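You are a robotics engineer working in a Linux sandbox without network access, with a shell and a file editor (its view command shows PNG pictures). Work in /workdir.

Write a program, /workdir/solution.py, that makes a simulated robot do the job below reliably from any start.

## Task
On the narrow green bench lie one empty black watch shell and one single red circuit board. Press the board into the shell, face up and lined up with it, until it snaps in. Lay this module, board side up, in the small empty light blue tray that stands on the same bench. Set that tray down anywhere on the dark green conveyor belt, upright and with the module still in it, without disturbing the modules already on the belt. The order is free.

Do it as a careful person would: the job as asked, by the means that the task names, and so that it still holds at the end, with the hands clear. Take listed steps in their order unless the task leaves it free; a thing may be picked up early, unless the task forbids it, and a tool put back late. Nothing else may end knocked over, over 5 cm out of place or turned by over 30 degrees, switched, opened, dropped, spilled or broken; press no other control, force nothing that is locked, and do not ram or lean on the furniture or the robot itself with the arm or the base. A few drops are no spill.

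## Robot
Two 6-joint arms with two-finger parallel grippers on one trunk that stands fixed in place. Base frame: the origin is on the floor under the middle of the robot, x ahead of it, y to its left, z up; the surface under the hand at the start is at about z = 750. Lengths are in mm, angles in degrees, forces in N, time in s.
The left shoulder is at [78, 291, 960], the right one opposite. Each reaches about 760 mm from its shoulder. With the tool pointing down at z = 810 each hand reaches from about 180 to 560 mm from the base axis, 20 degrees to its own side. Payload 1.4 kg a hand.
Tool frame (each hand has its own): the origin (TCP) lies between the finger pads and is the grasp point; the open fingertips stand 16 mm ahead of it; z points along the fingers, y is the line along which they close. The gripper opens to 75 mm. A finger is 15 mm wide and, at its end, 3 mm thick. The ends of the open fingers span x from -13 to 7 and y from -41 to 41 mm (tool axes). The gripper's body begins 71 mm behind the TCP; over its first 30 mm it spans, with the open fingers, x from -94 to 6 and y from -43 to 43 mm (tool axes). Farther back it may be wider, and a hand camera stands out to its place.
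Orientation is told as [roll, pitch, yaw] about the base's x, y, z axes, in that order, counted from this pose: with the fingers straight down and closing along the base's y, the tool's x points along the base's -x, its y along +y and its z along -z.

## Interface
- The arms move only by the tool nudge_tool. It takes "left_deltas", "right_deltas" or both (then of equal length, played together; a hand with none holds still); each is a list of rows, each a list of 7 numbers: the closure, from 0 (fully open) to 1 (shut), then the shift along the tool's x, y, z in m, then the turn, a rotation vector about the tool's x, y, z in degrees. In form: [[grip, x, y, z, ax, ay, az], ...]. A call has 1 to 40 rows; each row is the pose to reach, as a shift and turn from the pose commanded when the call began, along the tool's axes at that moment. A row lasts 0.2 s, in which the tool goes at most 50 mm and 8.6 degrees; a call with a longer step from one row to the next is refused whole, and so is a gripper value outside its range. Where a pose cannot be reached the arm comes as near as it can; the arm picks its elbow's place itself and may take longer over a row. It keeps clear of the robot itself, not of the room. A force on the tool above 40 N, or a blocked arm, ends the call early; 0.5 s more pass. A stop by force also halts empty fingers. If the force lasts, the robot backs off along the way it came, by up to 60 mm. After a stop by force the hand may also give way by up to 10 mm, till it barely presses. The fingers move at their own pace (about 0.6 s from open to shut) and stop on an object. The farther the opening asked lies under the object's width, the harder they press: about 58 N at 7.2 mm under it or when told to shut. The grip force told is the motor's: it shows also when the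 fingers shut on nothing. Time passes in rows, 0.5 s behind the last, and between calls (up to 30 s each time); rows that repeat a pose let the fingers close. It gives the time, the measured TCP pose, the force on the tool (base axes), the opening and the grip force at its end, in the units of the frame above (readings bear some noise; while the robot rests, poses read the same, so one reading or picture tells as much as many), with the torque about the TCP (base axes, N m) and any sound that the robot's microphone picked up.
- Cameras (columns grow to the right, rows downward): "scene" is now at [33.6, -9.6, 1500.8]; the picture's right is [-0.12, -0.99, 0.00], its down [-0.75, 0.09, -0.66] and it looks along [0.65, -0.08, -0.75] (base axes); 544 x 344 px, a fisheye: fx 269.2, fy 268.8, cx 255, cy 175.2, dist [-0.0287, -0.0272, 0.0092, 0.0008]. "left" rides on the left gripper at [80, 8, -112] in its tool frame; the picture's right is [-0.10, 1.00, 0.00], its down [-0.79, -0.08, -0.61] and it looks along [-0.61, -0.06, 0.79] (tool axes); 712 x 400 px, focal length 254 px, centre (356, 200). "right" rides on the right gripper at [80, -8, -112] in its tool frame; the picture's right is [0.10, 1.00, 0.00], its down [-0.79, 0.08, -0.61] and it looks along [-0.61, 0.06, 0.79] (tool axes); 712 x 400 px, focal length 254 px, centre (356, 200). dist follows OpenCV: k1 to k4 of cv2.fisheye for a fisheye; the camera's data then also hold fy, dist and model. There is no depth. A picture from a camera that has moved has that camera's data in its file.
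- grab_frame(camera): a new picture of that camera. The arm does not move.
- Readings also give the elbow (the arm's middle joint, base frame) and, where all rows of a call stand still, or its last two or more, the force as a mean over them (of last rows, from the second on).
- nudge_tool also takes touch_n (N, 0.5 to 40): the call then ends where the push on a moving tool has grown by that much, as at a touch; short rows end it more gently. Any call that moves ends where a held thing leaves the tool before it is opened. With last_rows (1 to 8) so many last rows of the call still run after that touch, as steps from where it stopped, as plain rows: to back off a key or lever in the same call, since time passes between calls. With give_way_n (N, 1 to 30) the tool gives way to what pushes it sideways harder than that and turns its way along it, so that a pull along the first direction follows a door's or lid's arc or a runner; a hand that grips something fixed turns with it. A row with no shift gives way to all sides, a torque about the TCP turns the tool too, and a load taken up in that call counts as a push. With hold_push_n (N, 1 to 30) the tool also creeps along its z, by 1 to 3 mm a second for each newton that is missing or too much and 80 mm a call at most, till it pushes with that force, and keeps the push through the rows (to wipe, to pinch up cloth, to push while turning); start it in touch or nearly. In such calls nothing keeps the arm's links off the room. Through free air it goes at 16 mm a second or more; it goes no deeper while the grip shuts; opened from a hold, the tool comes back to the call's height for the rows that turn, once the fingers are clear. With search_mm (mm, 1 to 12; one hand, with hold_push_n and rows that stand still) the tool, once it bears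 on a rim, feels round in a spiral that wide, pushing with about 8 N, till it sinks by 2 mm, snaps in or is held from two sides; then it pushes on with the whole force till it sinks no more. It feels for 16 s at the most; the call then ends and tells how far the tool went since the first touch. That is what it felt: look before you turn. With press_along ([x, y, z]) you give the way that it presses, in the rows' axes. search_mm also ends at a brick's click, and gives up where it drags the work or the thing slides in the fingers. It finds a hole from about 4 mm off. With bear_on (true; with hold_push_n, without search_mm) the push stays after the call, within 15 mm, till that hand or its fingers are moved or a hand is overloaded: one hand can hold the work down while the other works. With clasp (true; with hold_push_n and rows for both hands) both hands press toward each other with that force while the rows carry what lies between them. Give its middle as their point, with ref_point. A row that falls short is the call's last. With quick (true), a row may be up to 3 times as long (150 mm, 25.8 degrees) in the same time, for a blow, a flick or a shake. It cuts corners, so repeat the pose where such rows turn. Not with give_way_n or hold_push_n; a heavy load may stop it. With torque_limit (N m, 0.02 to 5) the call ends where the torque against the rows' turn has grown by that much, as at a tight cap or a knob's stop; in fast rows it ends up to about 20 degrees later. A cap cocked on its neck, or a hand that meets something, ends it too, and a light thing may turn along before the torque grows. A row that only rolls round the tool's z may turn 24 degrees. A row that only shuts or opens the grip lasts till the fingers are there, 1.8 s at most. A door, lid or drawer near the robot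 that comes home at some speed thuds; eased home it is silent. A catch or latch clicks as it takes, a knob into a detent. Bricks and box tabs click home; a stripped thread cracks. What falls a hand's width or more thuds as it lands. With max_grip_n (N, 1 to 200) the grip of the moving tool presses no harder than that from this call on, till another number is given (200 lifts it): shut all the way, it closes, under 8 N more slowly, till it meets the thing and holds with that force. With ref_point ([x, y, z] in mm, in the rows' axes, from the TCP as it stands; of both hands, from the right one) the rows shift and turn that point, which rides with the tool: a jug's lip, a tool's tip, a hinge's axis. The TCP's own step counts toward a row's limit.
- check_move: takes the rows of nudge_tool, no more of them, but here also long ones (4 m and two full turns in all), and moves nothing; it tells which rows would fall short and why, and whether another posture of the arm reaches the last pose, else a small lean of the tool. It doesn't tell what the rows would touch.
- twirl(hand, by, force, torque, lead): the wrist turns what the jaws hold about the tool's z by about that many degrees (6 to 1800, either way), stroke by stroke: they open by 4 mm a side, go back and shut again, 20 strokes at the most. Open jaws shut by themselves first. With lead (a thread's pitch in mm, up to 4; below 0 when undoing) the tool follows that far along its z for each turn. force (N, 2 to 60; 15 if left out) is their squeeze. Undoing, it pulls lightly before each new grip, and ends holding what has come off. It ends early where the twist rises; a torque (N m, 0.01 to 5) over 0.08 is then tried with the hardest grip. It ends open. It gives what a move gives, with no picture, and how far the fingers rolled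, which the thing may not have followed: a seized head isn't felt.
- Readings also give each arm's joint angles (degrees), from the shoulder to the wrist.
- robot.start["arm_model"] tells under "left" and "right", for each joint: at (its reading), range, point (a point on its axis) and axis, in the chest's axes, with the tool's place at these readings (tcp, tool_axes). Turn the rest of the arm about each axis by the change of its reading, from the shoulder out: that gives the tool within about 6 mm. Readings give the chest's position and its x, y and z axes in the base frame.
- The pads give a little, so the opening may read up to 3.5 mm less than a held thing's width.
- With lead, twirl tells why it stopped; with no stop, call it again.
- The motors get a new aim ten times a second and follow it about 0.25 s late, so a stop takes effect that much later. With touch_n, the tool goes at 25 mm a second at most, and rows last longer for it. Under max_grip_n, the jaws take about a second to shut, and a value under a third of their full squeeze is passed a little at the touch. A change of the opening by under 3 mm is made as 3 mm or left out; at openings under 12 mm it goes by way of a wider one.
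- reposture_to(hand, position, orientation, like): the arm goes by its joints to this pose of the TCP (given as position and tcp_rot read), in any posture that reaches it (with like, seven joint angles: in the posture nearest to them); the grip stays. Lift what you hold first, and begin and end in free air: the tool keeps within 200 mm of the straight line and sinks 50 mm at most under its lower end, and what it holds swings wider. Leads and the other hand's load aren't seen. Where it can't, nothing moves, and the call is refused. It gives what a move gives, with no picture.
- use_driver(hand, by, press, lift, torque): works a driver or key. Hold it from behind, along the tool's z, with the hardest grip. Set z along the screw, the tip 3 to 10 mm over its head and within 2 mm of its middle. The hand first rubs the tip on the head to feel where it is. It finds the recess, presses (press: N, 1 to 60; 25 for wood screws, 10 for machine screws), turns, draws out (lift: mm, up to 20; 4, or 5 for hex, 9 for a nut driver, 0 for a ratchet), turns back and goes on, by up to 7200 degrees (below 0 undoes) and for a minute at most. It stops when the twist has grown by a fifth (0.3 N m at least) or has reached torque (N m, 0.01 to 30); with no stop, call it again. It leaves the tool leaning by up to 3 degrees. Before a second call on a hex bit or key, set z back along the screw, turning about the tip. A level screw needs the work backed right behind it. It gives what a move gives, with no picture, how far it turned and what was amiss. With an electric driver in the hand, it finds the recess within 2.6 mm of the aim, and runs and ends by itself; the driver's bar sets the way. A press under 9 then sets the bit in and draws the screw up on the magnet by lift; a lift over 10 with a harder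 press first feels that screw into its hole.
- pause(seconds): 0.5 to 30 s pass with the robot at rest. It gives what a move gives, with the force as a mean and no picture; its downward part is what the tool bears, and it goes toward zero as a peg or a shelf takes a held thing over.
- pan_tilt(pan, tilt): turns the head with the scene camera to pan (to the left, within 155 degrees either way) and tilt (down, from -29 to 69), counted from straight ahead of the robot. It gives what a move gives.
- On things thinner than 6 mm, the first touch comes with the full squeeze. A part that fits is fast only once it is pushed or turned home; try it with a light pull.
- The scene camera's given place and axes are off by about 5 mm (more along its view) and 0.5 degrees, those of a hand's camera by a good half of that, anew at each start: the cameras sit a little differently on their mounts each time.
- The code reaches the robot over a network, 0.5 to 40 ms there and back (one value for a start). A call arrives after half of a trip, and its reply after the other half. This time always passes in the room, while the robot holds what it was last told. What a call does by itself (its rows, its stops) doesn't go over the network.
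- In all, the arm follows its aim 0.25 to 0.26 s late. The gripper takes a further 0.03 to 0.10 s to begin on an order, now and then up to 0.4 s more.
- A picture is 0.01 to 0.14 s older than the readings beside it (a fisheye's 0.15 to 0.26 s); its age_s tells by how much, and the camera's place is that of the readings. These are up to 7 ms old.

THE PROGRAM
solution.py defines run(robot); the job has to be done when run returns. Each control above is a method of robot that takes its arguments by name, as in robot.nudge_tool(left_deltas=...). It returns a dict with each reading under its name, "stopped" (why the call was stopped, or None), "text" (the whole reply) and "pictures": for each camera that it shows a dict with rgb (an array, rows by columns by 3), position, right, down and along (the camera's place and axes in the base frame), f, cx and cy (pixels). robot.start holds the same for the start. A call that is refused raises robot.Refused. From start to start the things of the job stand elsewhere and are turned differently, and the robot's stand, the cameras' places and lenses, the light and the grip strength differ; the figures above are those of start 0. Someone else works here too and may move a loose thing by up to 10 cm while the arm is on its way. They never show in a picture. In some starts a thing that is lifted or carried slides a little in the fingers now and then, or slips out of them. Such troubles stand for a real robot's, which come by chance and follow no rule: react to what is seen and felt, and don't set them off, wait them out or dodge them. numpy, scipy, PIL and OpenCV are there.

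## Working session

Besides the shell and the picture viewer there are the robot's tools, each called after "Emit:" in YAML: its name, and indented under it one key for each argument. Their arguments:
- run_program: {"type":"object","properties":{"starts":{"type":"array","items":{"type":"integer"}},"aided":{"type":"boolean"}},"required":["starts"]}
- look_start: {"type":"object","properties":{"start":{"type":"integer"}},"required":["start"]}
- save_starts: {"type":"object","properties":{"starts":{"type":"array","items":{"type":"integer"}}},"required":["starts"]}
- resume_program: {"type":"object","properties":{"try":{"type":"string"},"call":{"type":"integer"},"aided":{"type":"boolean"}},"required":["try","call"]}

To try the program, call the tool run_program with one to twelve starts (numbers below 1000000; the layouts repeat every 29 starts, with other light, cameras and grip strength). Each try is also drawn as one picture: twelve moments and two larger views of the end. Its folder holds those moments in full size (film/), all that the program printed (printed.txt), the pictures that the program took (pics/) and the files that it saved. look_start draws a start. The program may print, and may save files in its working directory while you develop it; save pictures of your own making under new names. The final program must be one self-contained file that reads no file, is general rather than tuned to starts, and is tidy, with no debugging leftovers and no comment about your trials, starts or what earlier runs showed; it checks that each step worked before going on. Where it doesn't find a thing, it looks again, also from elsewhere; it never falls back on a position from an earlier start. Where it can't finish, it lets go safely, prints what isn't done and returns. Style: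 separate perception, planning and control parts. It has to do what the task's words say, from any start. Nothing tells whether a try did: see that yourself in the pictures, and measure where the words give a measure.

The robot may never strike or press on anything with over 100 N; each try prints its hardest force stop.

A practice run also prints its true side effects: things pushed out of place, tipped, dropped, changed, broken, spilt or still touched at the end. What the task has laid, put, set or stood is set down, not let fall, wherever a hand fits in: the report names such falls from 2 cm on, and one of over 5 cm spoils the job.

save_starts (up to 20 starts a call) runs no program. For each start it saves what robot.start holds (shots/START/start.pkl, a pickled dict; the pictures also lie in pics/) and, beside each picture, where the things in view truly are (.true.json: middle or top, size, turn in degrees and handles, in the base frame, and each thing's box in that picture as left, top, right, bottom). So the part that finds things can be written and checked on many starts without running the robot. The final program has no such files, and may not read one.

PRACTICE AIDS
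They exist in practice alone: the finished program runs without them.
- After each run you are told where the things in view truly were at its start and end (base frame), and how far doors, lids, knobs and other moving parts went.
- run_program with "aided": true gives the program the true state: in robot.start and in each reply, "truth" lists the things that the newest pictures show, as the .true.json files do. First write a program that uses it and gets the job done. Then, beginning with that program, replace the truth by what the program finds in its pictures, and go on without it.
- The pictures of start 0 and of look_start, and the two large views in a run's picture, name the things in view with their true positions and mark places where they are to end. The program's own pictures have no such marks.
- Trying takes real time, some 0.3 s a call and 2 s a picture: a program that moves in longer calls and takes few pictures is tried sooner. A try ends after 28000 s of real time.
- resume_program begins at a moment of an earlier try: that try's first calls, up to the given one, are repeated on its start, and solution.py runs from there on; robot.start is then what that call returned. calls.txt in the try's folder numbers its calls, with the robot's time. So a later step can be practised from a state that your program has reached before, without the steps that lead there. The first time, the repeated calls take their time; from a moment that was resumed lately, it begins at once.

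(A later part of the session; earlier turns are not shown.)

```bash
cd /workdir && ls && cat mk.sh && wc -l src/*.py solution.py && grep -n "tilt_of" -r src dev/*.py | head; awk 'length>120 {print FILENAME": "FNR}' src/*.py
```

```text
dev
mk.sh
mont.py
p.sh
pics
q.sh
runs
shots
solution.py
src
start0
tab.py
zoom.py
#!/bin/bash
cd /workdir; if [ "$1" = final ]; then cat src/[a-y]_*.py > solution.py; else cat src/[a-y]_*.py dev/trace.py $2 > solution.py; fi; python3 -c "import solution"
   110 src/a_common.py
    98 src/b_shapes.py
   240 src/c_fit.py
   182 src/d_search.py
    92 src/e_layout.py
    81 src/f_chain.py
    81 src/g_things.py
   280 src/h_plan.py
   197 src/i_scene.py
   145 src/k_arm.py
   387 src/m_job.py
  1893 solution.py
  3786 total
src/a_common.py:66:def tilt_of(pose):
dev/xarm.py:54:def desc(T): return f'{T[:3,3]} tilt {tilt_of(T):.1f} yaw {yaw_of(T):.1f}'
src/e_layout.py: 51
src/m_job.py: 68
```

```bash
cd /workdir && cat src/a_common.py src/b_shapes.py src/c_fit.py
```

```text
"""Press a circuit board into a watch shell, lay the module in the tray, set the tray on the belt.

Lengths are in mm, angles in degrees and poses are 4 x 4 matrices.
"""
from dataclasses import dataclass, replace
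from itertools import combinations, product

import cv2
import numpy as np
from scipy.optimize import least_squares
from scipy.spatial import KDTree
from scipy.spatial.transform import Rotation
from scipy.special import ndtr

BENCH_Z = 750.0
BELT_Z = 746.0
TIP_Z = 16.0
FULL_GAP = 75.0
HANDS = ("right", "left")


class Trouble(Exception):
    """A step did not work out."""


# --------------------------------------------------------------------------------------
# Geometry
# --------------------------------------------------------------------------------------

def shift(x=0.0, y=0.0, z=0.0):
    pose = np.eye(4)
    pose[:3, 3] = x, y, z
    return pose


def turn(x=0.0, y=0.0, z=0.0):
    """A turn about the fixed x, y and z axes, in that order."""
    pose = np.eye(4)
    pose[:3, :3] = Rotation.from_euler("xyz", [x, y, z], degrees=True).as_matrix()
    return pose


def from_twist(twist):
    """The pose for a shift and a rotation vector."""
    pose = shift(*twist[:3])
    pose[:3, :3] = Rotation.from_rotvec(twist[3:], degrees=True).as_matrix()
    return pose


def to_twist(pose):
    return np.r_[pose[:3, 3], Rotation.from_matrix(pose[:3, :3]).as_rotvec(degrees=True)]


def inv(pose):
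    return np.linalg.inv(pose)


def apply(pose, points):
    return np.asarray(points, float) @ pose[:3, :3].T + pose[:3, 3]


def yaw_of(pose):
    return float(np.degrees(np.arctan2(pose[1, 0], pose[0, 0])))


def tilt_of(pose):
    return float(np.degrees(np.arccos(np.clip(pose[2, 2], -1, 1))))


def levelled(pose, height):
    return shift(pose[0, 3], pose[1, 3], height) @ turn(z=yaw_of(pose))


def apart(first, second):
    """The level distance between two poses."""
    return norm(first[:2, 3] - second[:2, 3])


def wrap(angle, period=360.0):
    return (angle + period / 2) % period - period / 2


def norm(vector):
    return float(np.linalg.norm(vector))


def rectangle(x, y, length, width):
    return np.array([[-1, -1], [1, -1], [1, 1], [-1, 1]]) * [length / 2, width / 2] + [x, y]


def disc(x, y, radius, corners=10):
    angle = np.arange(corners) * 2 * np.pi / corners
    return np.c_[np.cos(angle), np.sin(angle)] * radius + [x, y]


def rounded(length, width, radius):
    arcs = []
    for quarter, side in enumerate([(1, 1), (-1, 1), (-1, -1), (1, -1)]):
        angle = (np.linspace(0, 1, 4) + quarter) * np.pi / 2
        middle = np.array(side) * [length / 2 - radius, width / 2 - radius]
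        arcs.append(np.c_[np.cos(angle), np.sin(angle)] * radius + middle)
    return np.vstack(arcs)


def at(outline, *heights):
    """The points of a flat outline at one or more heights."""
    return np.vstack([np.c_[outline, np.full(len(outline), z)] for z in heights])


DOWN = turn(y=180)


# --------------------------------------------------------------------------------------
# Perception: the shapes of the things
# --------------------------------------------------------------------------------------
# A shape is a list of convex layers (material, points, role), painted first to last.
# Layers with the role "inside" show only through the layer with the role "window".

STUDS = at(rectangle(0, 0, 33.0, 26.9), 8.83)
PCB_SEAT_Z = 4.5
CELL = shift(32.0, 1.55, 1.07) @ turn(-1.8, 7.0, 8.25)
CELL_SIZE = np.array([19.2, 16.7, 3.75])
MOTOR = shift(-6.3, 22.7, 4.85) @ turn(x=23.5)
BOARD_AT_REST = shift(z=3.3) @ turn(0.5, -2.2)
TRAY_SIZE = np.array([176.0, 112.0, 48.0])
TRAY_FLOOR = np.array([140.0, 76.0, 4.0])
TRAY_SLOPE = 15.0


def shell_shape():
    """Origin under the middle; x points away from the orange patch."""
    top, opening = rounded(37.3, 31.3, 6.3), rounded(34.7, 28.8, 4.5)
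    body = np.vstack([at(rounded(38.1, 31.6, 6.3), 0), at(rounded(38.9, 33.0, 6.3), 6.2), at(top, 8.5)])
    layers = [("wall", body, ""), ("rim", at(top, 8.5), ""), ("inner", at(opening, 8.5), "window"),
              ("floor", at(opening, 1.5), "inside"),
              ("display", at(rectangle(0, 0, 27.6, 21.55), 2.7), "inside"),
              ("patch", at(rectangle(-8.77, 0, 7.8, 12.15), 2.8), "inside")]
    layers += [(f"glue{j}", at(rectangle(0, 13.05 * j, 24.4, 1.8), 4.0), "inside") for j in (-1, 1)]
    layers += [(f"stud{index}", at(disc(x, y, 0.9), z), "") for index, (x, y, z) in enumerate(STUDS)]
    return layers


def board_shape(role=""):
    """Origin on the middle of the red face; x points to the battery cell."""
    outline = np.array([[-16, -13.05], [16, -13.05], [16, 13.05], [-10.95, 13.05], [-16, 8.0]])
    pads = rectangle(-2.04, -4.06, 15.5, 3.76)
    parts = [("pcb", at(outline, -0.8, 0)), ("pink", at(rectangle(10.9, 6.8, 8.5, 3.85), 0)),
             ("print", at(rectangle(5.54, -1.68, 6.6, 2.2), 0))]
    for x, y in ((-13.24, -10.24), (12.26, 10.38), (-13.17, 10.12)):
        parts += [("ring", at(disc(x, y, 1.46), 0)), ("hole", at(disc(x, y, 0.6, 6), 0))]
    parts += [("chip", at(rectangle(-1.8, 1.58, 5.0, 5.0), 0, 0.5)),
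              ("chip", at(rectangle(7.73, -6.73, 2.55, 2.55), 0, 0.6)),
              ("plug", at(rectangle(-12.64, -0.97, 2.74, 11.35), 0, 1.67)),
              ("plug", at(rectangle(-1.64, -9.89, 7.3, 2.6), 0, 1.53)),
              ("chip", at(pads, 0, 1.45)), ("pads", at(pads, 1.45)),
              ("can", at(rectangle(4.18, 7.23, 3.07, 3.07), 0, 1.0)),
              ("can", at(rectangle(11.18, 5.17, 3.6, 4.36), 0, 2.2)),
              ("blob", at(disc(12.83, -0.22, 2.67), 1.07))]
    cell = rectangle(0, 0, *CELL_SIZE[:2])
    return [(material, points, role) for material, points in parts] + [
        ("cell side", apply(CELL, at(cell, -CELL_SIZE[2], 0)), ""),
        ("cell", apply(CELL, at(cell, 0)), ""),
        ("tape", apply(CELL, at(rectangle(-6.98, 0, 5.24, CELL_SIZE[1]), 0)), ""),
        ("motor side", apply(MOTOR, at(disc(0, 0, 4.34, 12), -2.7, 0)), ""),
        ("motor", apply(MOTOR, at(disc(0, 0, 3.94, 12), 0)), "")]


def tray_shape():
    """Origin under the middle; x runs along the long side."""
    body = np.vstack([at(rounded(148, 84, 3), 0), at(rounded(168, 104, 3), 43)])
    return [("tray side", body, ""), ("lip", at(rounded(*TRAY_SIZE[:2], 8), 43, 47.5), ""),
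            ("tray wall", at(rounded(164, 100, 2), TRAY_SIZE[2]), "window"),
            ("tray floor", at(rectangle(0, 0, *TRAY_FLOOR[:2]), TRAY_FLOOR[2]), "inside")]


def placed(shape, pose):
    return [(material, apply(pose, points), role) for material, points, role in shape]


def finger_section(gap, side, levels):
    """Corners of a piece of finger; a level is (tool z, far x, thickness)."""
    return np.array([[x, side * (gap / 2 + y), z]
                     for z, far, thick in levels for x in (7.0, far) for y in (0.5, 0.5 + thick)])


FINGER_LEVELS = [(TIP_Z, -4.5, 2.15), (-10.0, -28.0, 6.75), (-60.0, -94.0, 24.0)]


def fingertip_shape(gap):
    return [(f"finger{side}", finger_section(gap, side, FINGER_LEVELS[:2]), "") for side in (-1, 1)]


def corners_of(shape):
    return np.vstack([points for _, points, _ in shape])


SHELL, TRAY, SEATED_BOARD = shell_shape(), tray_shape(), board_shape("inside")
BOARD = placed(board_shape(), BOARD_AT_REST)
MODULE = SHELL + placed(SEATED_BOARD, shift(z=PCB_SEAT_Z))

COLOURS = {material: np.array(colour, float) for colour, materials in [
    ((15, 20, 18), "wall, inner, floor"), ((45, 48, 48), "rim, motor, cell side"),
    ((125, 122, 135), "display, glue-1, glue1, motor side"), ((183, 131, 71), "patch, ring"),
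    ((235, 220, 170), "stud0, stud1, stud2, stud3"), ((180, 80, 88), "pcb"),
    ((215, 160, 160), "pink, hole"), ((80, 36, 38), "chip"), ((223, 171, 123), "pads"),
    ((240, 238, 238), "plug, print, can, cell"), ((116, 146, 194), "blob"), ((230, 206, 77), "tape"),
    ((5, 100, 170), "tray side"), ((15, 135, 235), "lip, tray wall"), ((45, 140, 240), "tray floor"),
] for material in materials.split(", ")}


# --------------------------------------------------------------------------------------
# Perception: pictures, and fitting shapes to them
# --------------------------------------------------------------------------------------

@dataclass
class Photo:
    """A picture, the pose of its camera and the mask of the pixels that count."""
    rgb: np.ndarray
    pose: np.ndarray
    focal: np.ndarray
    centre: np.ndarray
    dist: np.ndarray = None
    free: np.ndarray = None

    def project(self, points):
        local = apply(inv(self.pose), points)
        radius = np.hypot(local[..., 0], local[..., 1])[..., None] + 1e-9
        if self.dist is None:
            return local[..., :2] / np.maximum(local[..., 2:], 1.0) * self.focal + self.centre
        angle = np.arctan2(radius, local[..., 2:])
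        angle = angle * (1 + sum(k * angle ** (2 * i + 2) for i, k in enumerate(self.dist)))
        return local[..., :2] / radius * angle * self.focal + self.centre

    def hull(self, points, margin=0):
        """The mask of the pixels that show the convex hull of the points."""
        mask = np.zeros(self.free.shape, np.uint8)
        pixels = np.clip(self.project(points), -3000, 3000)
        cv2.fillConvexPoly(mask, cv2.convexHull(np.round(pixels * 8).astype(np.int32)), 1, shift=3)
        return cv2.dilate(mask, np.ones((2 * margin + 1,) * 2)) > 0

    def within(self, points):
        """The same photo with all but the hull of some points masked out."""
        return replace(self, free=self.free & self.hull(points))

    def without(self, clouds, margin=1):
        """The same photo with the hulls of some clouds of points masked out."""
        return replace(self, free=np.all([self.free] + [~self.hull(points, margin) for points in clouds], axis=0))


@dataclass
class Body:
    """A shape, its supposed pose and how far that may be off along and about its own axes."""
    shape: list
    pose: np.ndarray
    doubt: tuple = (20, 20, 20, 4, 4, 20)


@dataclass
class Match:
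    """Fitted poses, and the mean misfit of the pixels."""
    poses: list
    misfit: float

    @property
    def pose(self):
        return self.poses[0]


def coverage(corners, size, blur):
    """How much of each pixel the blurred convex hull of the corners covers: (slices, shares)."""
    hull = corners[cv2.convexHull(corners.astype(np.float32), returnPoints=False)[:, 0]]
    low = np.maximum(np.floor(hull.min(0) - 3 * blur).astype(int), 0)
    high = np.minimum(np.ceil(hull.max(0) + 3 * blur).astype(int) + 1, size[::-1])
    if (high <= low).any() or len(hull) < 3:
        return (slice(0, 0), slice(0, 0)), np.zeros((0, 0))
    edges = np.roll(hull, -1, 0) - hull
    inward = np.c_[-edges[:, 1], edges[:, 0]] / (np.linalg.norm(edges, axis=1)[:, None] + 1e-9)
    across = inward[:, :1] * (np.arange(low[0], high[0]) - hull[:, :1])
    along = inward[:, 1:] * (np.arange(low[1], high[1]) - hull[:, 1:])
    depth = (across[:, None, :] + along[:, :, None]).min(0)
    return (slice(low[1], high[1]), slice(low[0], high[0])), ndtr(depth / blur)


def paint(layers, materials, size):
    """Each material's share of each pixel and what is left; a layer is (material, role, slices, shares)."""
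    shares, rest, window = np.zeros((len(materials),) + size), np.ones(size), np.zeros(size)
    for _, role, box, share in layers:
        if role == "window":
            window[box] = share
    for material, role, box, share in reversed(layers):
        share = (np.minimum(share, window[box]) if role == "inside" else share) * rest[box]
        shares[materials.index(material)][box] += share
        rest[box] -= share
    return shares, rest


class ShapeFit:
    """Moves bodies until their painted image matches a photo.

    Each material takes the even colour that fits best, so the light does not matter.
    """
    LENS_BLUR = 0.73
    OUTLIER = 40.0
    PIXEL_NOISE = 40.0
    PROBES = np.array([0.03, 0.03, 0.03, 0.1, 0.1, 0.1])
    WIDE, NARROW = (4, 4, 3, 2, 2, 1, 1, 0, 0, 0), (2, 1, 1, 0, 0, 0)

    def __init__(self, photo, bodies):
        self.photo, self.bodies = photo, bodies
        self.materials = sorted({layer[0] for body in bodies for layer in body.shape})

    def run(self, softening=WIDE):
        """One Gauss-Newton step for each softening, the blur in pixels that widens its reach."""
        poses = [body.pose for body in self.bodies]
        stiffness = 1 / np.concatenate([body.doubt for body in self.bodies]).astype(float) ** 2
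        for soft in softening:
            if not self._compare(poses, soft):
                return Match(poses, np.inf)
            slopes = self._slopes(poses) / (self.PIXEL_NOISE * (1 + soft))
            errors = self.errors / (self.PIXEL_NOISE * (1 + soft))
            strayed = np.concatenate([to_twist(inv(b.pose) @ p) for b, p in zip(self.bodies, poses)])
            step = np.linalg.solve(slopes.T @ slopes + np.diag(stiffness),
                                   slopes.T @ errors - stiffness * strayed)
            poses = [pose @ from_twist(part) for pose, part in zip(poses, step.reshape(-1, 6))]
        return Match(poses, self.misfit if self._compare(poses, 0) else np.inf)

    def _layers(self, body, pose):
        counts = np.cumsum([len(points) for _, points, _ in body.shape])[:-1]
        pixels = self.photo.project(apply(pose, corners_of(body.shape)))
        return [(material, role) + coverage(corners - self.corner, self.size, self.LENS_BLUR)
                for (material, _, role), corners in zip(body.shape, np.split(pixels, counts))]

    def _paint(self, layers_of_bodies):
        """One image of shares for each material, then some for a smooth background."""
        shares, rest = paint(sum(layers_of_bodies, []), self.materials, self.size)
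        return np.moveaxis(np.concatenate([shares, rest * self.ramps]), 0, -1)

    def _sample(self, image):
        """The pixels in use, softened among themselves."""
        if not self.soft:
            return image[self.used]
        masked = np.dstack([image * self.used[..., None], self.used]).astype(np.float32)
        masked = cv2.GaussianBlur(masked, (0, 0), self.soft)[self.used].astype(float)
        return masked[:, :-1] / masked[:, -1:]

    def _compare(self, poses, soft):
        """Paint the bodies, choose the colours and weigh the pixels. False if too little is seen."""
        points = np.vstack([apply(pose, corners_of(body.shape)) for body, pose in zip(self.bodies, poses)])
        pixels, margin = self.photo.project(points), 4 + 2 * soft
        low = np.maximum(np.floor(pixels.min(0) - margin), 0).astype(int)
        high = np.minimum(np.ceil(pixels.max(0) + margin), self.photo.rgb.shape[1::-1]).astype(int)
        if (high - low < 8).any():
            return False
        box = slice(low[1], high[1]), slice(low[0], high[0])
        self.corner, self.size, self.soft = low, (high[1] - low[1], high[0] - low[0]), soft
        y, x = np.mgrid[-1:1:self.size[0] * 1j, -1:1:self.size[1] * 1j]
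        self.ramps = np.array([np.ones(self.size), x, y, x * y, x * x, y * y])
        self.layers = [self._layers(body, pose) for body, pose in zip(self.bodies, poses)]
        self.painted = self._paint(self.layers)
        covered = (self.painted[..., len(self.materials)] < 0.7).astype(np.uint8)
        self.used = (cv2.dilate(covered, np.ones((2 * margin - 1,) * 2)) > 0) & self.photo.free[box]
        if self.used.sum() < 60:
            return False
        self.basis, image = self._sample(self.painted), self._sample(self.photo.rgb[box].astype(float))
        weights = np.ones(len(image))
        for _ in range(3):
            weighted = self.basis.T * weights
            self.solver = np.linalg.solve(weighted @ self.basis + 1e-2 * np.eye(len(weighted)), weighted)
            self.colours = self.solver @ image
            errors = image - self.basis @ self.colours
            excess = (errors ** 2).sum(1) / self.OUTLIER ** 2
            weights = 1 / (1 + excess)
        self.roots = np.sqrt(weights)[:, None]
        self.errors, self.misfit = (errors * self.roots).ravel(), float(np.log1p(excess).mean())
        return True

    def _slopes(self, poses):
        columns, colours = [], np.clip(self.colours, -60, 300)
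        for index, (body, pose) in enumerate(zip(self.bodies, poses)):
            for probe in np.diag(self.PROBES):
                layers = list(self.layers)
                layers[index] = self._layers(body, pose @ from_twist(probe))
                change = self._sample((self._paint(layers) - self.painted) @ colours / probe.sum())
                columns.append(((change - self.basis @ (self.solver @ change)) * self.roots).ravel())
        return np.array(columns).T


def nominal_mount(hand):
    """The pose of a hand's camera in its tool frame, as designed."""
    side = 1 if hand == "right" else -1
    axes = [[0.0975 * side, 0.9952, 0], [-0.7869, 0.0771 * side, -0.6122], [-0.6093, 0.0597 * side, 0.7907]]
    mount = shift(80, -7.85 * side, -112)
    mount[:3, :3] = Rotation.from_matrix(np.array(axes).T).as_matrix()
    return mount


def photo_from(picture, pose=None):
    if pose is None:
        pose = shift(*picture["position"])
        pose[:3, :3] = np.array([picture["right"], picture["down"], picture["along"]]).T
    focal = np.array([picture["f"], picture.get("fy", picture["f"])])
    centre = np.array([picture["cx"], picture["cy"]]) - 0.5
    rgb = np.asarray(picture["rgb"])
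    return Photo(rgb, pose, focal, centre, picture.get("dist"), np.ones(rgb.shape[:2], bool))


def hand_photo(picture, tool, mount, gap):
    """A hand camera's picture, with the gripper masked out."""
    parts = [finger_section(gap, side, levels)
             for side in (-1, 1) for levels in (FINGER_LEVELS[:2], FINGER_LEVELS[1:])]
    parts.append(at(rectangle(-43, 0, 104, 126), -51, -100))
    return photo_from(picture, tool @ mount).without([apply(tool, part) for part in parts])


def seen_fingertip(picture, mount, finger):
    """How far from its place a finger appears, over the green bench. None if it does not stand out."""
    photo = photo_from(picture, mount)
    photo.rgb = 3 * (photo.rgb[..., 1:2].astype(float) - photo.rgb[..., :1])
    column, row = np.round(photo.project(finger[1][0])).astype(int)
    photo.free[:] = False
    photo.free[row - 18:row + 26, column - 28:column + 28] = True

    def fit_of(pose):
        return -np.corrcoef(photo.hull(apply(pose, finger[1]))[photo.free], photo.rgb[photo.free, 0])[0, 1]

    start = max((shift(x, y) for x in range(-10, 11, 2) for y in range(-8, 9, 2)), key=fit_of)
    match = ShapeFit(photo, [Body([finger], start, (4, 4, 0.01, 0.01, 0.01, 0.01))]).run(ShapeFit.NARROW)
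    return match.pose if match.misfit < 0.25 and fit_of(match.pose) > 0.7 else None


def fit_mount(shots, mount):
    """Correct a camera's place by where it sees its own fingertips; shots are (picture, gap)."""
    rays = []
    for picture, gap in shots:
        for finger in fingertip_shape(gap):
            tip, pose = finger[1][0], seen_fingertip(picture, mount, finger)
            if pose is not None:
                ray = apply(pose, tip) - mount[:3, 3]
                rays.append((tip, np.eye(3) - np.outer(ray, ray) / (ray @ ray)))
    leash = np.eye(3) * (0.1 / 2.5) ** 2
    while len(rays) >= 4:
        place = np.linalg.solve(sum(across for _, across in rays) + leash,
                                sum(across @ tip for tip, across in rays) + leash @ mount[:3, 3])
        misses = [norm(across @ (tip - place)) for tip, across in rays]
        if max(misses) < 0.7:
            return shift(*(place - mount[:3, 3])) @ mount
        del rays[np.argmax(misses)]
    return None
```

```bash
cd /workdir && cat src/d_search.py src/e_layout.py src/f_chain.py src/g_things.py
```

```text
# --------------------------------------------------------------------------------------
# Perception: searching a picture for a shape
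# --------------------------------------------------------------------------------------

def is_green(rgb):
    red, green, blue = np.moveaxis(rgb.astype(float), -1, 0)
    return (green > 1.15 * red + 4) & (green > 0.88 * blue)


def is_blue(rgb):
    red, green, blue = np.moveaxis(rgb.astype(float), -1, 0)
    return (blue > 1.15 * green + 10) & (blue > 1.7 * red + 10)


def is_red(rgb):
    red, green, blue = np.moveaxis(rgb.astype(float), -1, 0)
    return (red > 1.15 * green + 6) & (red > blue)


def solid(mask, size=3):
    """A mask without what is thinner than so many pixels."""
    return cv2.morphologyEx(mask.astype(np.uint8), cv2.MORPH_OPEN, np.ones((size, size))) > 0


class TopView:
    """A photo redrawn as a level plane would look from above. Columns run along x, rows along y."""

    def __init__(self, photo, low, high, height, scale):
        self.eye, self.height, self.scale = photo.pose[:3, 3], height, scale
        self.x, self.y = np.meshgrid(np.arange(low[0], high[0], scale), np.arange(low[1], high[1], scale))
        pixels = photo.project(np.dstack([self.x, self.y, np.full_like(self.x, height)])).astype(np.float32)
        self.rgb = cv2.remap(photo.rgb, pixels, None, cv2.INTER_LINEAR).astype(np.float32)
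        self.seen = cv2.remap(photo.free.astype(np.uint8), pixels, None, cv2.INTER_NEAREST) > 0

    def shadow(self, points):
        """Where points come to lie in the plane, seen from the camera."""
        return (self.eye + (points - self.eye) * (self.height - self.eye[2]) / (points[:, 2:] - self.eye[2]))[:, :2]

    def gap_to(self, points):
        """How far each pixel lies from the shadow of the hull of some points."""
        corners = np.round((self.shadow(points) - (self.x[0, 0], self.y[0, 0])) / self.scale).astype(np.int32)
        outside = cv2.fillConvexPoly(np.ones(self.x.shape, np.uint8), cv2.convexHull(corners), 0)
        return cv2.distanceTransform(outside, cv2.DIST_L2, 3) * self.scale

    def blobs(self, mask, bridge, least_area):
        """The places of the pixels of each patch of a mask, with small gaps in it bridged."""
        joined = cv2.dilate(mask.astype(np.uint8), np.ones((int(bridge / self.scale) | 1,) * 2))
        count, labels = cv2.connectedComponents(joined)
        patches = [mask & (labels == label) for label in range(1, count)]
        return [np.c_[self.x[patch], self.y[patch]] for patch in patches
                if patch.sum() * self.scale ** 2 >= least_area]


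def sketch(view, shape, pose, radius, blur):
    """The shape in its usual colours, round its origin in a top view: (colours, coverage)."""
    size = (2 * radius + 1,) * 2
    layers = [(material, role) + coverage((view.shadow(points) - pose[:2, 3]) / view.scale + radius, size, blur)
              for material, points, role in placed(shape, pose)]
    materials = sorted({layer[0] for layer in shape})
    shares, rest = paint(layers, materials, size)
    return np.tensordot(shares, [COLOURS[material] for material in materials], (0, 0)), 1 - rest


def contrast(rgb, ground):
    """How colours differ from the ground's, by ratios, and more in hue than in brightness."""
    ratios = np.log((rgb + 30) / (ground + 30))
    return (ratios - 0.72 * ratios.mean(-1, keepdims=True)).astype(np.float32)


def search(photo, shape, near, reach, is_ground=is_green, allowed=None):
    """The place and yaw at which a shape that lies flat looks most like the photo: (pose, likeness).

    It looks within reach of the point near, whose height is that of the ground.
    """
    points = corners_of(shape)
    extent = np.linalg.norm(points[:, :2], axis=1).max() + 1.5 * points[:, 2].max()
    footprint = norm(near - photo.pose[:3, 3]) / photo.focal[0]
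    scale = max(extent / 45, 0.7 * footprint)
    radius, blur = int(extent / scale) + 4, max(0.9 * footprint / scale, 0.8)
    half = np.asarray(reach) + radius * scale
    view = TopView(photo, near[:2] - half, near[:2] + half + scale, near[2], scale)
    bare, best = is_ground(view.rgb) & view.seen, (shift(*near), 0.0)
    if bare.sum() < 50:
        return best
    ground = np.median(view.rgb[bare], axis=0)
    long_bar = np.ones((int(2.4 * extent / scale) | 1, 1), np.uint8)
    rails = cv2.morphologyEx((view.seen & ~bare).astype(np.uint8), cv2.MORPH_OPEN, long_bar, borderValue=0)
    seen = (view.seen & (cv2.dilate(rails, np.ones((3, 3))) == 0)).astype(np.float32)
    image = contrast(cv2.GaussianBlur(view.rgb, (0, 0), 0.6), ground) * seen[..., None]
    energy, trust = (image ** 2).sum(-1), 0.25 + 0.75 * seen
    x, y = view.x[radius:-radius, radius:-radius], view.y[radius:-radius, radius:-radius]
    open_to = 1.0 if allowed is None else allowed(x, y)
    for yaw in range(-180, 180, 10):
        colours, cover = sketch(view, shape, shift(*near) @ turn(z=yaw), radius, blur)
        template = contrast(colours + (1 - cover[..., None]) * ground, ground)
        area = cv2.dilate((cover > 0.3).astype(np.float32), np.ones((5, 5)))
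        likeness = open_to * 2 * cv2.matchTemplate(image, template, cv2.TM_CCORR) / (
            cv2.matchTemplate(energy, area, cv2.TM_CCORR)
            + cv2.matchTemplate(trust, (template ** 2).sum(-1), cv2.TM_CCORR))
        spot = np.unravel_index(likeness.argmax(), likeness.shape)
        if likeness[spot] > best[1]:
            best = shift(x[spot], y[spot], near[2]) @ turn(z=yaw), float(likeness[spot])
    return best


def without_blue(photo):
    """The same photo with the tray and the bins masked out."""
    blue = solid(is_blue(photo.rgb), 19).astype(np.uint8)
    return replace(photo, free=photo.free & (cv2.dilate(blue, np.ones((9, 9))) == 0))


def blue_outline(photo, shrink=3):
    """A smaller photo that shows only what is blue, for fitting the tray by its outline."""
    size = np.array(photo.rgb.shape[1::-1]) // shrink

    def small(mask):
        return cv2.resize(mask[:size[1] * shrink, :size[0] * shrink].astype(np.float32), tuple(size),
                          interpolation=cv2.INTER_AREA)

    return Photo(100 * small(is_blue(photo.rgb))[..., None], photo.pose, photo.focal / shrink,
                 (photo.centre + 0.5) / shrink - 0.5, photo.dist, small(photo.free) > 0.99)


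def slide_tray(photo, guess):
    """The pose near a guess at which the tray's outline holds most blue and least else: (pose, share of blue)."""
    photo, corners = blue_outline(photo, 6), corners_of(TRAY[:2])
    votes = np.where(photo.free, photo.rgb[..., 0] / 50 - 1, 0)

    def score(step):
        return votes[photo.hull(apply(guess @ shift(*step[:2]) @ turn(z=step[2]), corners))].sum() - norm(step)

    x, y, yaw = max(product(range(-42, 43, 7), range(-42, 43, 7), (-7, 0, 7)), key=score)
    pose = guess @ shift(x, y) @ turn(z=yaw)
    inside = photo.hull(apply(pose, corners)) & photo.free
    return pose, (votes[inside] > 0).sum() / max(inside.sum(), 200)


def refine(photo, shape, pose, doubt, softenings=(ShapeFit.WIDE, ShapeFit.NARROW)):
    """The best pose of a shape near a guess."""
    if shape is TRAY:
        photo, shape = blue_outline(photo), [("tray", points, "") for _, points, _ in TRAY[:2]]
    fit = ShapeFit(photo, [Body(shape, pose, doubt)])
    return min(map(fit.run, softenings), key=lambda match: match.misfit).pose


def stud_pixels(photo, shell, reach=18):
    """The brass studs on the corners of the shell's rim that show near where they should: {index: pixel}."""
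    brass = cv2.GaussianBlur(photo.rgb.astype(np.float32) @ np.float32([0, 1, -0.3]), (0, 0), 0.7)
    spots = cv2.morphologyEx(brass, cv2.MORPH_TOPHAT, cv2.getStructuringElement(cv2.MORPH_ELLIPSE, (7, 7)))
    rows, columns = np.indices(spots.shape)
    free, found = photo.free & np.pad(np.ones(np.array(spots.shape) - 6, bool), 3), {}
    expected, slips = photo.project(apply(shell, STUDS)), np.array(list(product(range(-reach, reach + 1), repeat=2)))
    nearby = cv2.remap(cv2.dilate(spots * free, np.ones((3, 3))), np.float32(expected + slips[:, None]), None,
                       cv2.INTER_NEAREST)
    slip = slips[(np.sqrt(nearby).sum(1) - 0.25 * np.linalg.norm(slips, axis=1)).argmax()]
    for index, (column, row) in enumerate(expected + slip):
        near = spots * (free & (np.hypot(columns - column, rows - row) <= 4.5))
        row, column = np.unravel_index(near.argmax(), near.shape)
        peak = np.hypot(columns - column, rows - row) <= 3
        weights = np.maximum(spots[peak] - 0.45 * near.max(), 0)
        if near.max() > 16 and free[peak][weights > 0].mean() > 0.85:
            found[index] = weights @ np.c_[columns[peak], rows[peak]] / weights.sum()
    return found


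def fit_studs(photo, shell, doubt):
    """The pose of the shell near a guess, by its studs: (pose, number of studs that agree on it)."""
    found = stud_pixels(photo, shell)

    def fit(indices):
        pixels = np.array([found[index] for index in indices])
        return least_squares(lambda twist: np.r_[
            (photo.project(apply(shell @ from_twist(twist), STUDS[list(indices)])) - pixels).ravel() / 0.25,
            twist / doubt], np.zeros(6))

    for count in range(len(found), 0, -1):
        best = min(map(fit, combinations(found, count)), key=lambda result: result.cost)
        if best.cost < 3 * count:
            return shell @ from_twist(best.x), count
    return shell, 0


# --------------------------------------------------------------------------------------
# Perception: the furniture
# --------------------------------------------------------------------------------------

@dataclass
class Box:
    pose: np.ndarray
    half: np.ndarray

    @staticmethod
    def between(low, high):
        low, high = np.array(low, float), np.array(high, float)
        return Box(shift(*(low + high) / 2), (high - low) / 2)

    @staticmethod
    def over(places, height, margin):
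        """A box that stands on the bench and covers some places."""
        return Box.between(np.r_[places.min(0) - margin, BENCH_Z - 20],
                           np.r_[places.max(0) + margin, BENCH_Z + height])


class Layout:
    """The bench, the belt and what stands in the way, from a picture of the head camera.

    Going forward: the bench begins at edge, the rail at rail and the belt at belt.
    """
    BEAM_Z = (1074.0, 1200.0)
    BIN_HEIGHT = 70.0
    WIDTH = 520.0

    def __init__(self, photo):
        view = self._view_of(photo)
        green = np.r_[False, is_green(view.rgb)[np.abs(view.y[:, 0]) < 400].mean(0) > 0.3, False]
        strips = view.x[0, 0] + view.scale * (np.flatnonzero(np.diff(green)).reshape(-1, 2) - 0.5)
        strips = strips[strips[:, 1] - strips[:, 0] > 40]
        if len(strips) < 2:
            raise Trouble("the bench and the belt are not in view")
        (self.edge, self.rail), self.belt = strips[0], strips[1, 0]
        self.boxes = [Box.between((self.belt - 4, -2000, self.BEAM_Z[0]), (1200, 2000, self.BEAM_Z[1]))]
        self.bins = []

    def on_bench(self, x, y, margin=0.0):
        inside = (x > self.edge + margin) & (x < self.rail - margin) & (np.abs(y) < self.WIDTH)
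        return inside & self.outside_bins(x, y)

    def outside_bins(self, x, y):
        outside = True
        for box in self.bins:
            outside = outside & ((np.abs(x - box.pose[0, 3]) > box.half[0]) | (np.abs(y - box.pose[1, 3]) > box.half[1]))
        return outside

    def add_tall_things(self, photo):
        """The bins and the post, from a photo with the tray masked out."""
        view = self._view_of(photo)
        rim_scale = 1 - self.BIN_HEIGHT / (view.eye[2] - BENCH_Z)
        for places in view.blobs(is_blue(view.rgb) & view.seen & (view.x < self.belt + 60), 20, 1500):
            rim = view.eye[:2] + (places - view.eye[:2]) * rim_scale
            self.bins.append(Box.over(np.vstack([places, rim]), self.BIN_HEIGHT, 0))
        grey = (np.ptp(view.rgb, axis=-1) < 0.35 * view.rgb.max(-1)) & (view.rgb.min(-1) > 60)
        behind = (view.x > self.belt + 8) & (view.x < self.belt + 30) & self.outside_bins(view.x, view.y)
        middle = (self.rail + self.belt) / 2
        for places in view.blobs(grey & behind & view.seen, 0, 300):
            rays = places - view.eye[:2]
            y = view.eye[1] + np.median(rays[:, 1] / rays[:, 0]) * (middle - view.eye[0])
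            self.boxes += self.post_at(middle, y)
        self.boxes += self.bins

    @staticmethod
    def post_at(x, y):
        """The post, with more room round its upper part: no camera watches the wrist that passes there."""
        return [Box.between((x - half, y - half, low), (x + half, y + half, 1550))
                for half, low in ((22, BENCH_Z), (31, 930))]

    def add_low_things(self, photo):
        """Tools on the bench and modules on the belt, from a photo with the job's things masked out."""
        view = self._view_of(photo)
        tools = view.seen & ~is_green(view.rgb) & self.on_bench(view.x, view.y, 12)
        modules = view.seen & is_red(view.rgb) & (view.x > self.belt + 10) & self.outside_bins(view.x, view.y)
        self.boxes += [Box.over(places, 12, 5) for places in view.blobs(tools, 15, 150)]
        self.boxes += [Box.over(places, 30, 45) for places in view.blobs(modules, 15, 60)]

    def clutter(self, photo):
        """The places on the bench that the photo does not show to be bare."""
        view = self._view_of(photo)
        covered = solid(~is_green(view.rgb)) & self.on_bench(view.x, view.y, 10)
        return np.c_[view.x[covered], view.y[covered]]

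    @staticmethod
    def _view_of(photo):
        return TopView(photo, (120, -640), (800, 640), BENCH_Z, 2.5)


# --------------------------------------------------------------------------------------
# Planning: kinematics
# --------------------------------------------------------------------------------------

class Chain:
    """Closed-form kinematics of one arm.

    The joints are: the turn of the arm's plane, the shoulder, the elbow, the wrist's pitch,
    its sway out of the plane and the tool's roll. A pitch is counted forward from straight up.
    """

    def __init__(self, model, chest):
        foot, shoulder, _, elbow, wrist, sway, _ = np.array(model["point"]) + chest
        tool = shift(*(np.array(model["tcp"]) + chest))
        tool[:3, :3] = np.array(model["tool_axes"]).T
        axis = np.array(model["axis"][5])
        hub = sway + axis * ((wrist - sway) @ axis)
        self.foot = np.r_[foot[:2], shoulder[2]]
        self.offset = norm((shoulder - foot)[:2])
        self.upper, self.fore, self.neck = norm(elbow - shoulder), norm(wrist - elbow), norm(hub - wrist)
        self.hub = apply(inv(tool), hub)
        bend = np.degrees(np.arccos((elbow - shoulder) @ (wrist - elbow) / self.upper / self.fore))
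        crank = model["at"][3] - bend
        self.limits = np.array([(-90, 90), model["range"][1], np.array(model["range"][3]) - crank,
                                np.array(model["range"][4]) + crank, (-88, 88), model["range"][6]])

    def forward(self, joints):
        base, shoulder, elbow, wrist, sway, roll = joints
        return (shift(*self.foot) @ turn(z=base) @ shift(self.offset) @ turn(y=shoulder)
                @ shift(z=self.upper) @ turn(y=elbow) @ shift(z=self.fore) @ turn(y=wrist)
                @ shift(z=self.neck) @ turn(x=-sway) @ turn(z=roll) @ shift(*-self.hub))

    def solve(self, poses):
        """The joint angles for one or many tool poses. Too far a pose gives a straight elbow."""
        x, z = poses[..., :3, 0], poses[..., :3, 2]
        hub = poses[..., :3, :3] @ self.hub + poses[..., :3, 3] - self.foot
        base = np.arctan2(hub[..., 1], hub[..., 0])
        out = np.stack([np.cos(base), np.sin(base), 0 * base], -1)
        pitch = np.arctan2((z * out).sum(-1), z[..., 2]) % (2 * np.pi)
        sway = np.arcsin(np.clip(np.cross(out, z)[..., 2], -1, 1))
        pivot = out * np.cos(pitch)[..., None] - np.multiply.outer(np.sin(pitch), [0, 0, 1])
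        roll = np.arctan2((np.cross(pivot, x) * z).sum(-1), (pivot * x).sum(-1))
        ahead = (hub * out).sum(-1) - self.offset - self.neck * np.sin(pitch)
        above = hub[..., 2] - self.neck * np.cos(pitch)
        cosine = (ahead ** 2 + above ** 2 - self.upper ** 2 - self.fore ** 2) / (2 * self.upper * self.fore)
        elbow = np.arccos(np.clip(cosine, -1, 1))
        shoulder = np.arctan2(ahead, above) - np.arctan2(self.fore * np.sin(elbow),
                                                         self.upper + self.fore * np.cos(elbow))
        return np.degrees(np.stack([base, shoulder, elbow, pitch - shoulder - elbow, sway, roll], -1))

    def links(self, joints):
        """The places of shoulder, elbow, wrist and hub, and the axis of the sway."""
        angles = np.radians(joints)
        base, pitches = angles[..., :1], np.cumsum(angles[..., 1:4], -1)
        out = np.concatenate([np.cos(base), np.sin(base), 0 * base], -1)

        def heading(pitch):
            return out * np.sin(pitch)[..., None] + np.multiply.outer(np.cos(pitch), [0, 0, 1])

        places = [self.foot + self.offset * out]
        for index, length in enumerate((self.upper, self.fore, self.neck)):
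            places.append(places[-1] + length * heading(pitches[..., index]))
        return places + [heading(pitches[..., 2] - np.pi / 2)]

    def slack(self, joints):
        """How many degrees the joint that is nearest to a limit has left."""
        return np.minimum(joints - self.limits[:, 0], self.limits[:, 1] - joints).min(-1)

    def line(self, start, goal, step, angle=6.0):
        """Poses along a straight line, turned by way of the joints, so that none passes a limit."""
        first, last = self.solve(start), self.solve(goal)
        change = last - first
        sweep = abs(change[0] - change[5]) + abs(change[1:4].sum()) + abs(change[4])
        count = int(np.ceil(max(norm(goal[:3, 3] - start[:3, 3]) / step, sweep / min(angle, step), 1)))
        poses = []
        for share in np.arange(1, count) / count:
            poses.append(self.forward(first + share * change))
            poses[-1][:3, 3] = start[:3, 3] + share * (goal[:3, 3] - start[:3, 3])
        return poses + [goal]


# --------------------------------------------------------------------------------------
# Planning: the things of the job, and where to take hold of them
# --------------------------------------------------------------------------------------

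def outline_points(corners, spacing, *heights):
    """Points along the edges of a polygon, at some heights."""
    sides = [np.linspace(first, last, int(np.ceil(norm(last - first) / spacing)), endpoint=False)
             for first, last in zip(corners, np.roll(corners, -1, 0))]
    return at(np.vstack(sides), *heights)


@dataclass(eq=False)
class Thing:
    """A loose thing. Its origin lies on the ground; pose is None while it has not been seen.

    Its core is a part that never looks like the ground. The grasps are poses of the tool in its frame,
    each with a cost. Held, it leaves the fingers open by about width; they come to it opened by play more.
    """
    name: str
    shape: list
    core: np.ndarray
    grasps: list
    width: float
    play: float
    squeeze: float
    walls: list = None
    pose: np.ndarray = None

    def __post_init__(self):
        corners = corners_of(self.shape)
        bounds = Box.between(corners.min(0), corners.max(0))
        self.walls = self.walls or [bounds]
        self.opening = self.width + self.play
        self.points = outline_points(rectangle(*bounds.pose[:2, 3], *2 * bounds.half[:2]),
                                     max(bounds.half[0] / 3, 16), 0, corners[:, 2].max())

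    def boxes(self):
        return [] if self.pose is None else [Box(self.pose @ wall.pose, wall.half) for wall in self.walls]


def pinch(place, yaw, height):
    """Fingers pointing down, their tips over a place. At yaw 0 the camera is on the side of -x."""
    return shift(*place, height) @ turn(z=yaw) @ shift(1.25, 0, TIP_Z) @ DOWN


SEATING = shift(z=PCB_SEAT_Z) @ inv(BOARD_AT_REST)
CELL_YAW = yaw_of(CELL)
CELL_GRASPS = [(pinch(CELL[:2, 3], CELL_YAW, 1.0), 0.0),
               (pinch(apply(CELL, [2.5, 0, 0])[:2], CELL_YAW + 180, 1.0), 0.15)]
PRESSES = [(pinch((0, 0), yaw, PCB_SEAT_Z + 2.5), cost)
           for yaw, cost in ((0, 0.0), (180, 0.05), (90, 0.05), (-90, 0.05))]


def make_things():
    """The shell, the board, the module that they become, and the tray."""
    core = at(rectangle(0, 0, 26, 20), 3.5)
    shell = Thing("shell", SHELL, core, [(pinch((0, 0), yaw, 3.0), 0.0) for yaw in (0, 90, 180, -90)], 35.5, 19, 12)
    board = Thing("board", BOARD, core, CELL_GRASPS, 16, 13, 20)
    module = Thing("module", MODULE, core, [(SEATING @ grasp, cost) for grasp, cost in CELL_GRASPS], 16, 13, 20)
    walls, grasps = [], []
    for yaw in (0, 90, 180, -90):
        out, length = TRAY_SIZE[:2] if yaw % 180 == 0 else TRAY_SIZE[1::-1]
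        lip = turn(z=yaw) @ shift(out / 2 - 3.5, 0, TRAY_SIZE[2] - 5) @ turn(y=TRAY_SLOPE)
        walls.append(Box(lip @ shift(z=-19), np.array([3, length / 2, 25])))
        leans = ((0, 0.0), (18, 0.02)) if length > out else ((0, 0.1),)
        grasps += [(lip @ turn(z=side) @ turn(y=lean) @ DOWN, cost) for side in (-90, 90) for lean, cost in leans]
    tray = Thing("tray", TRAY, at(rectangle(0, 0, *TRAY_FLOOR[:2]), 12, 36), grasps, 6.5, 28, 30, walls)
    return shell, board, module, tray


def gripper_points(gap):
    """Points on the outside of the gripper and its camera, in the tool frame."""
    levels, fars, thicks = np.array(FINGER_LEVELS[::-1]).T
    points = []
    for z in (TIP_Z, 5, -10, -26, -43, -60):
        far, y = np.interp(z, levels, fars), gap / 2 + np.interp(z, levels, thicks)
        points += [(x, side * y, z) for x in np.linspace(7, far, 2 + int(-far / 35)) for side in (-1, 1)]
    body = outline_points(rectangle(-44, 0, 100, 120), 50, -75)
    return np.vstack([points, body, outline_points(rectangle(70, 0, 70, 56), 40, -100)])
```

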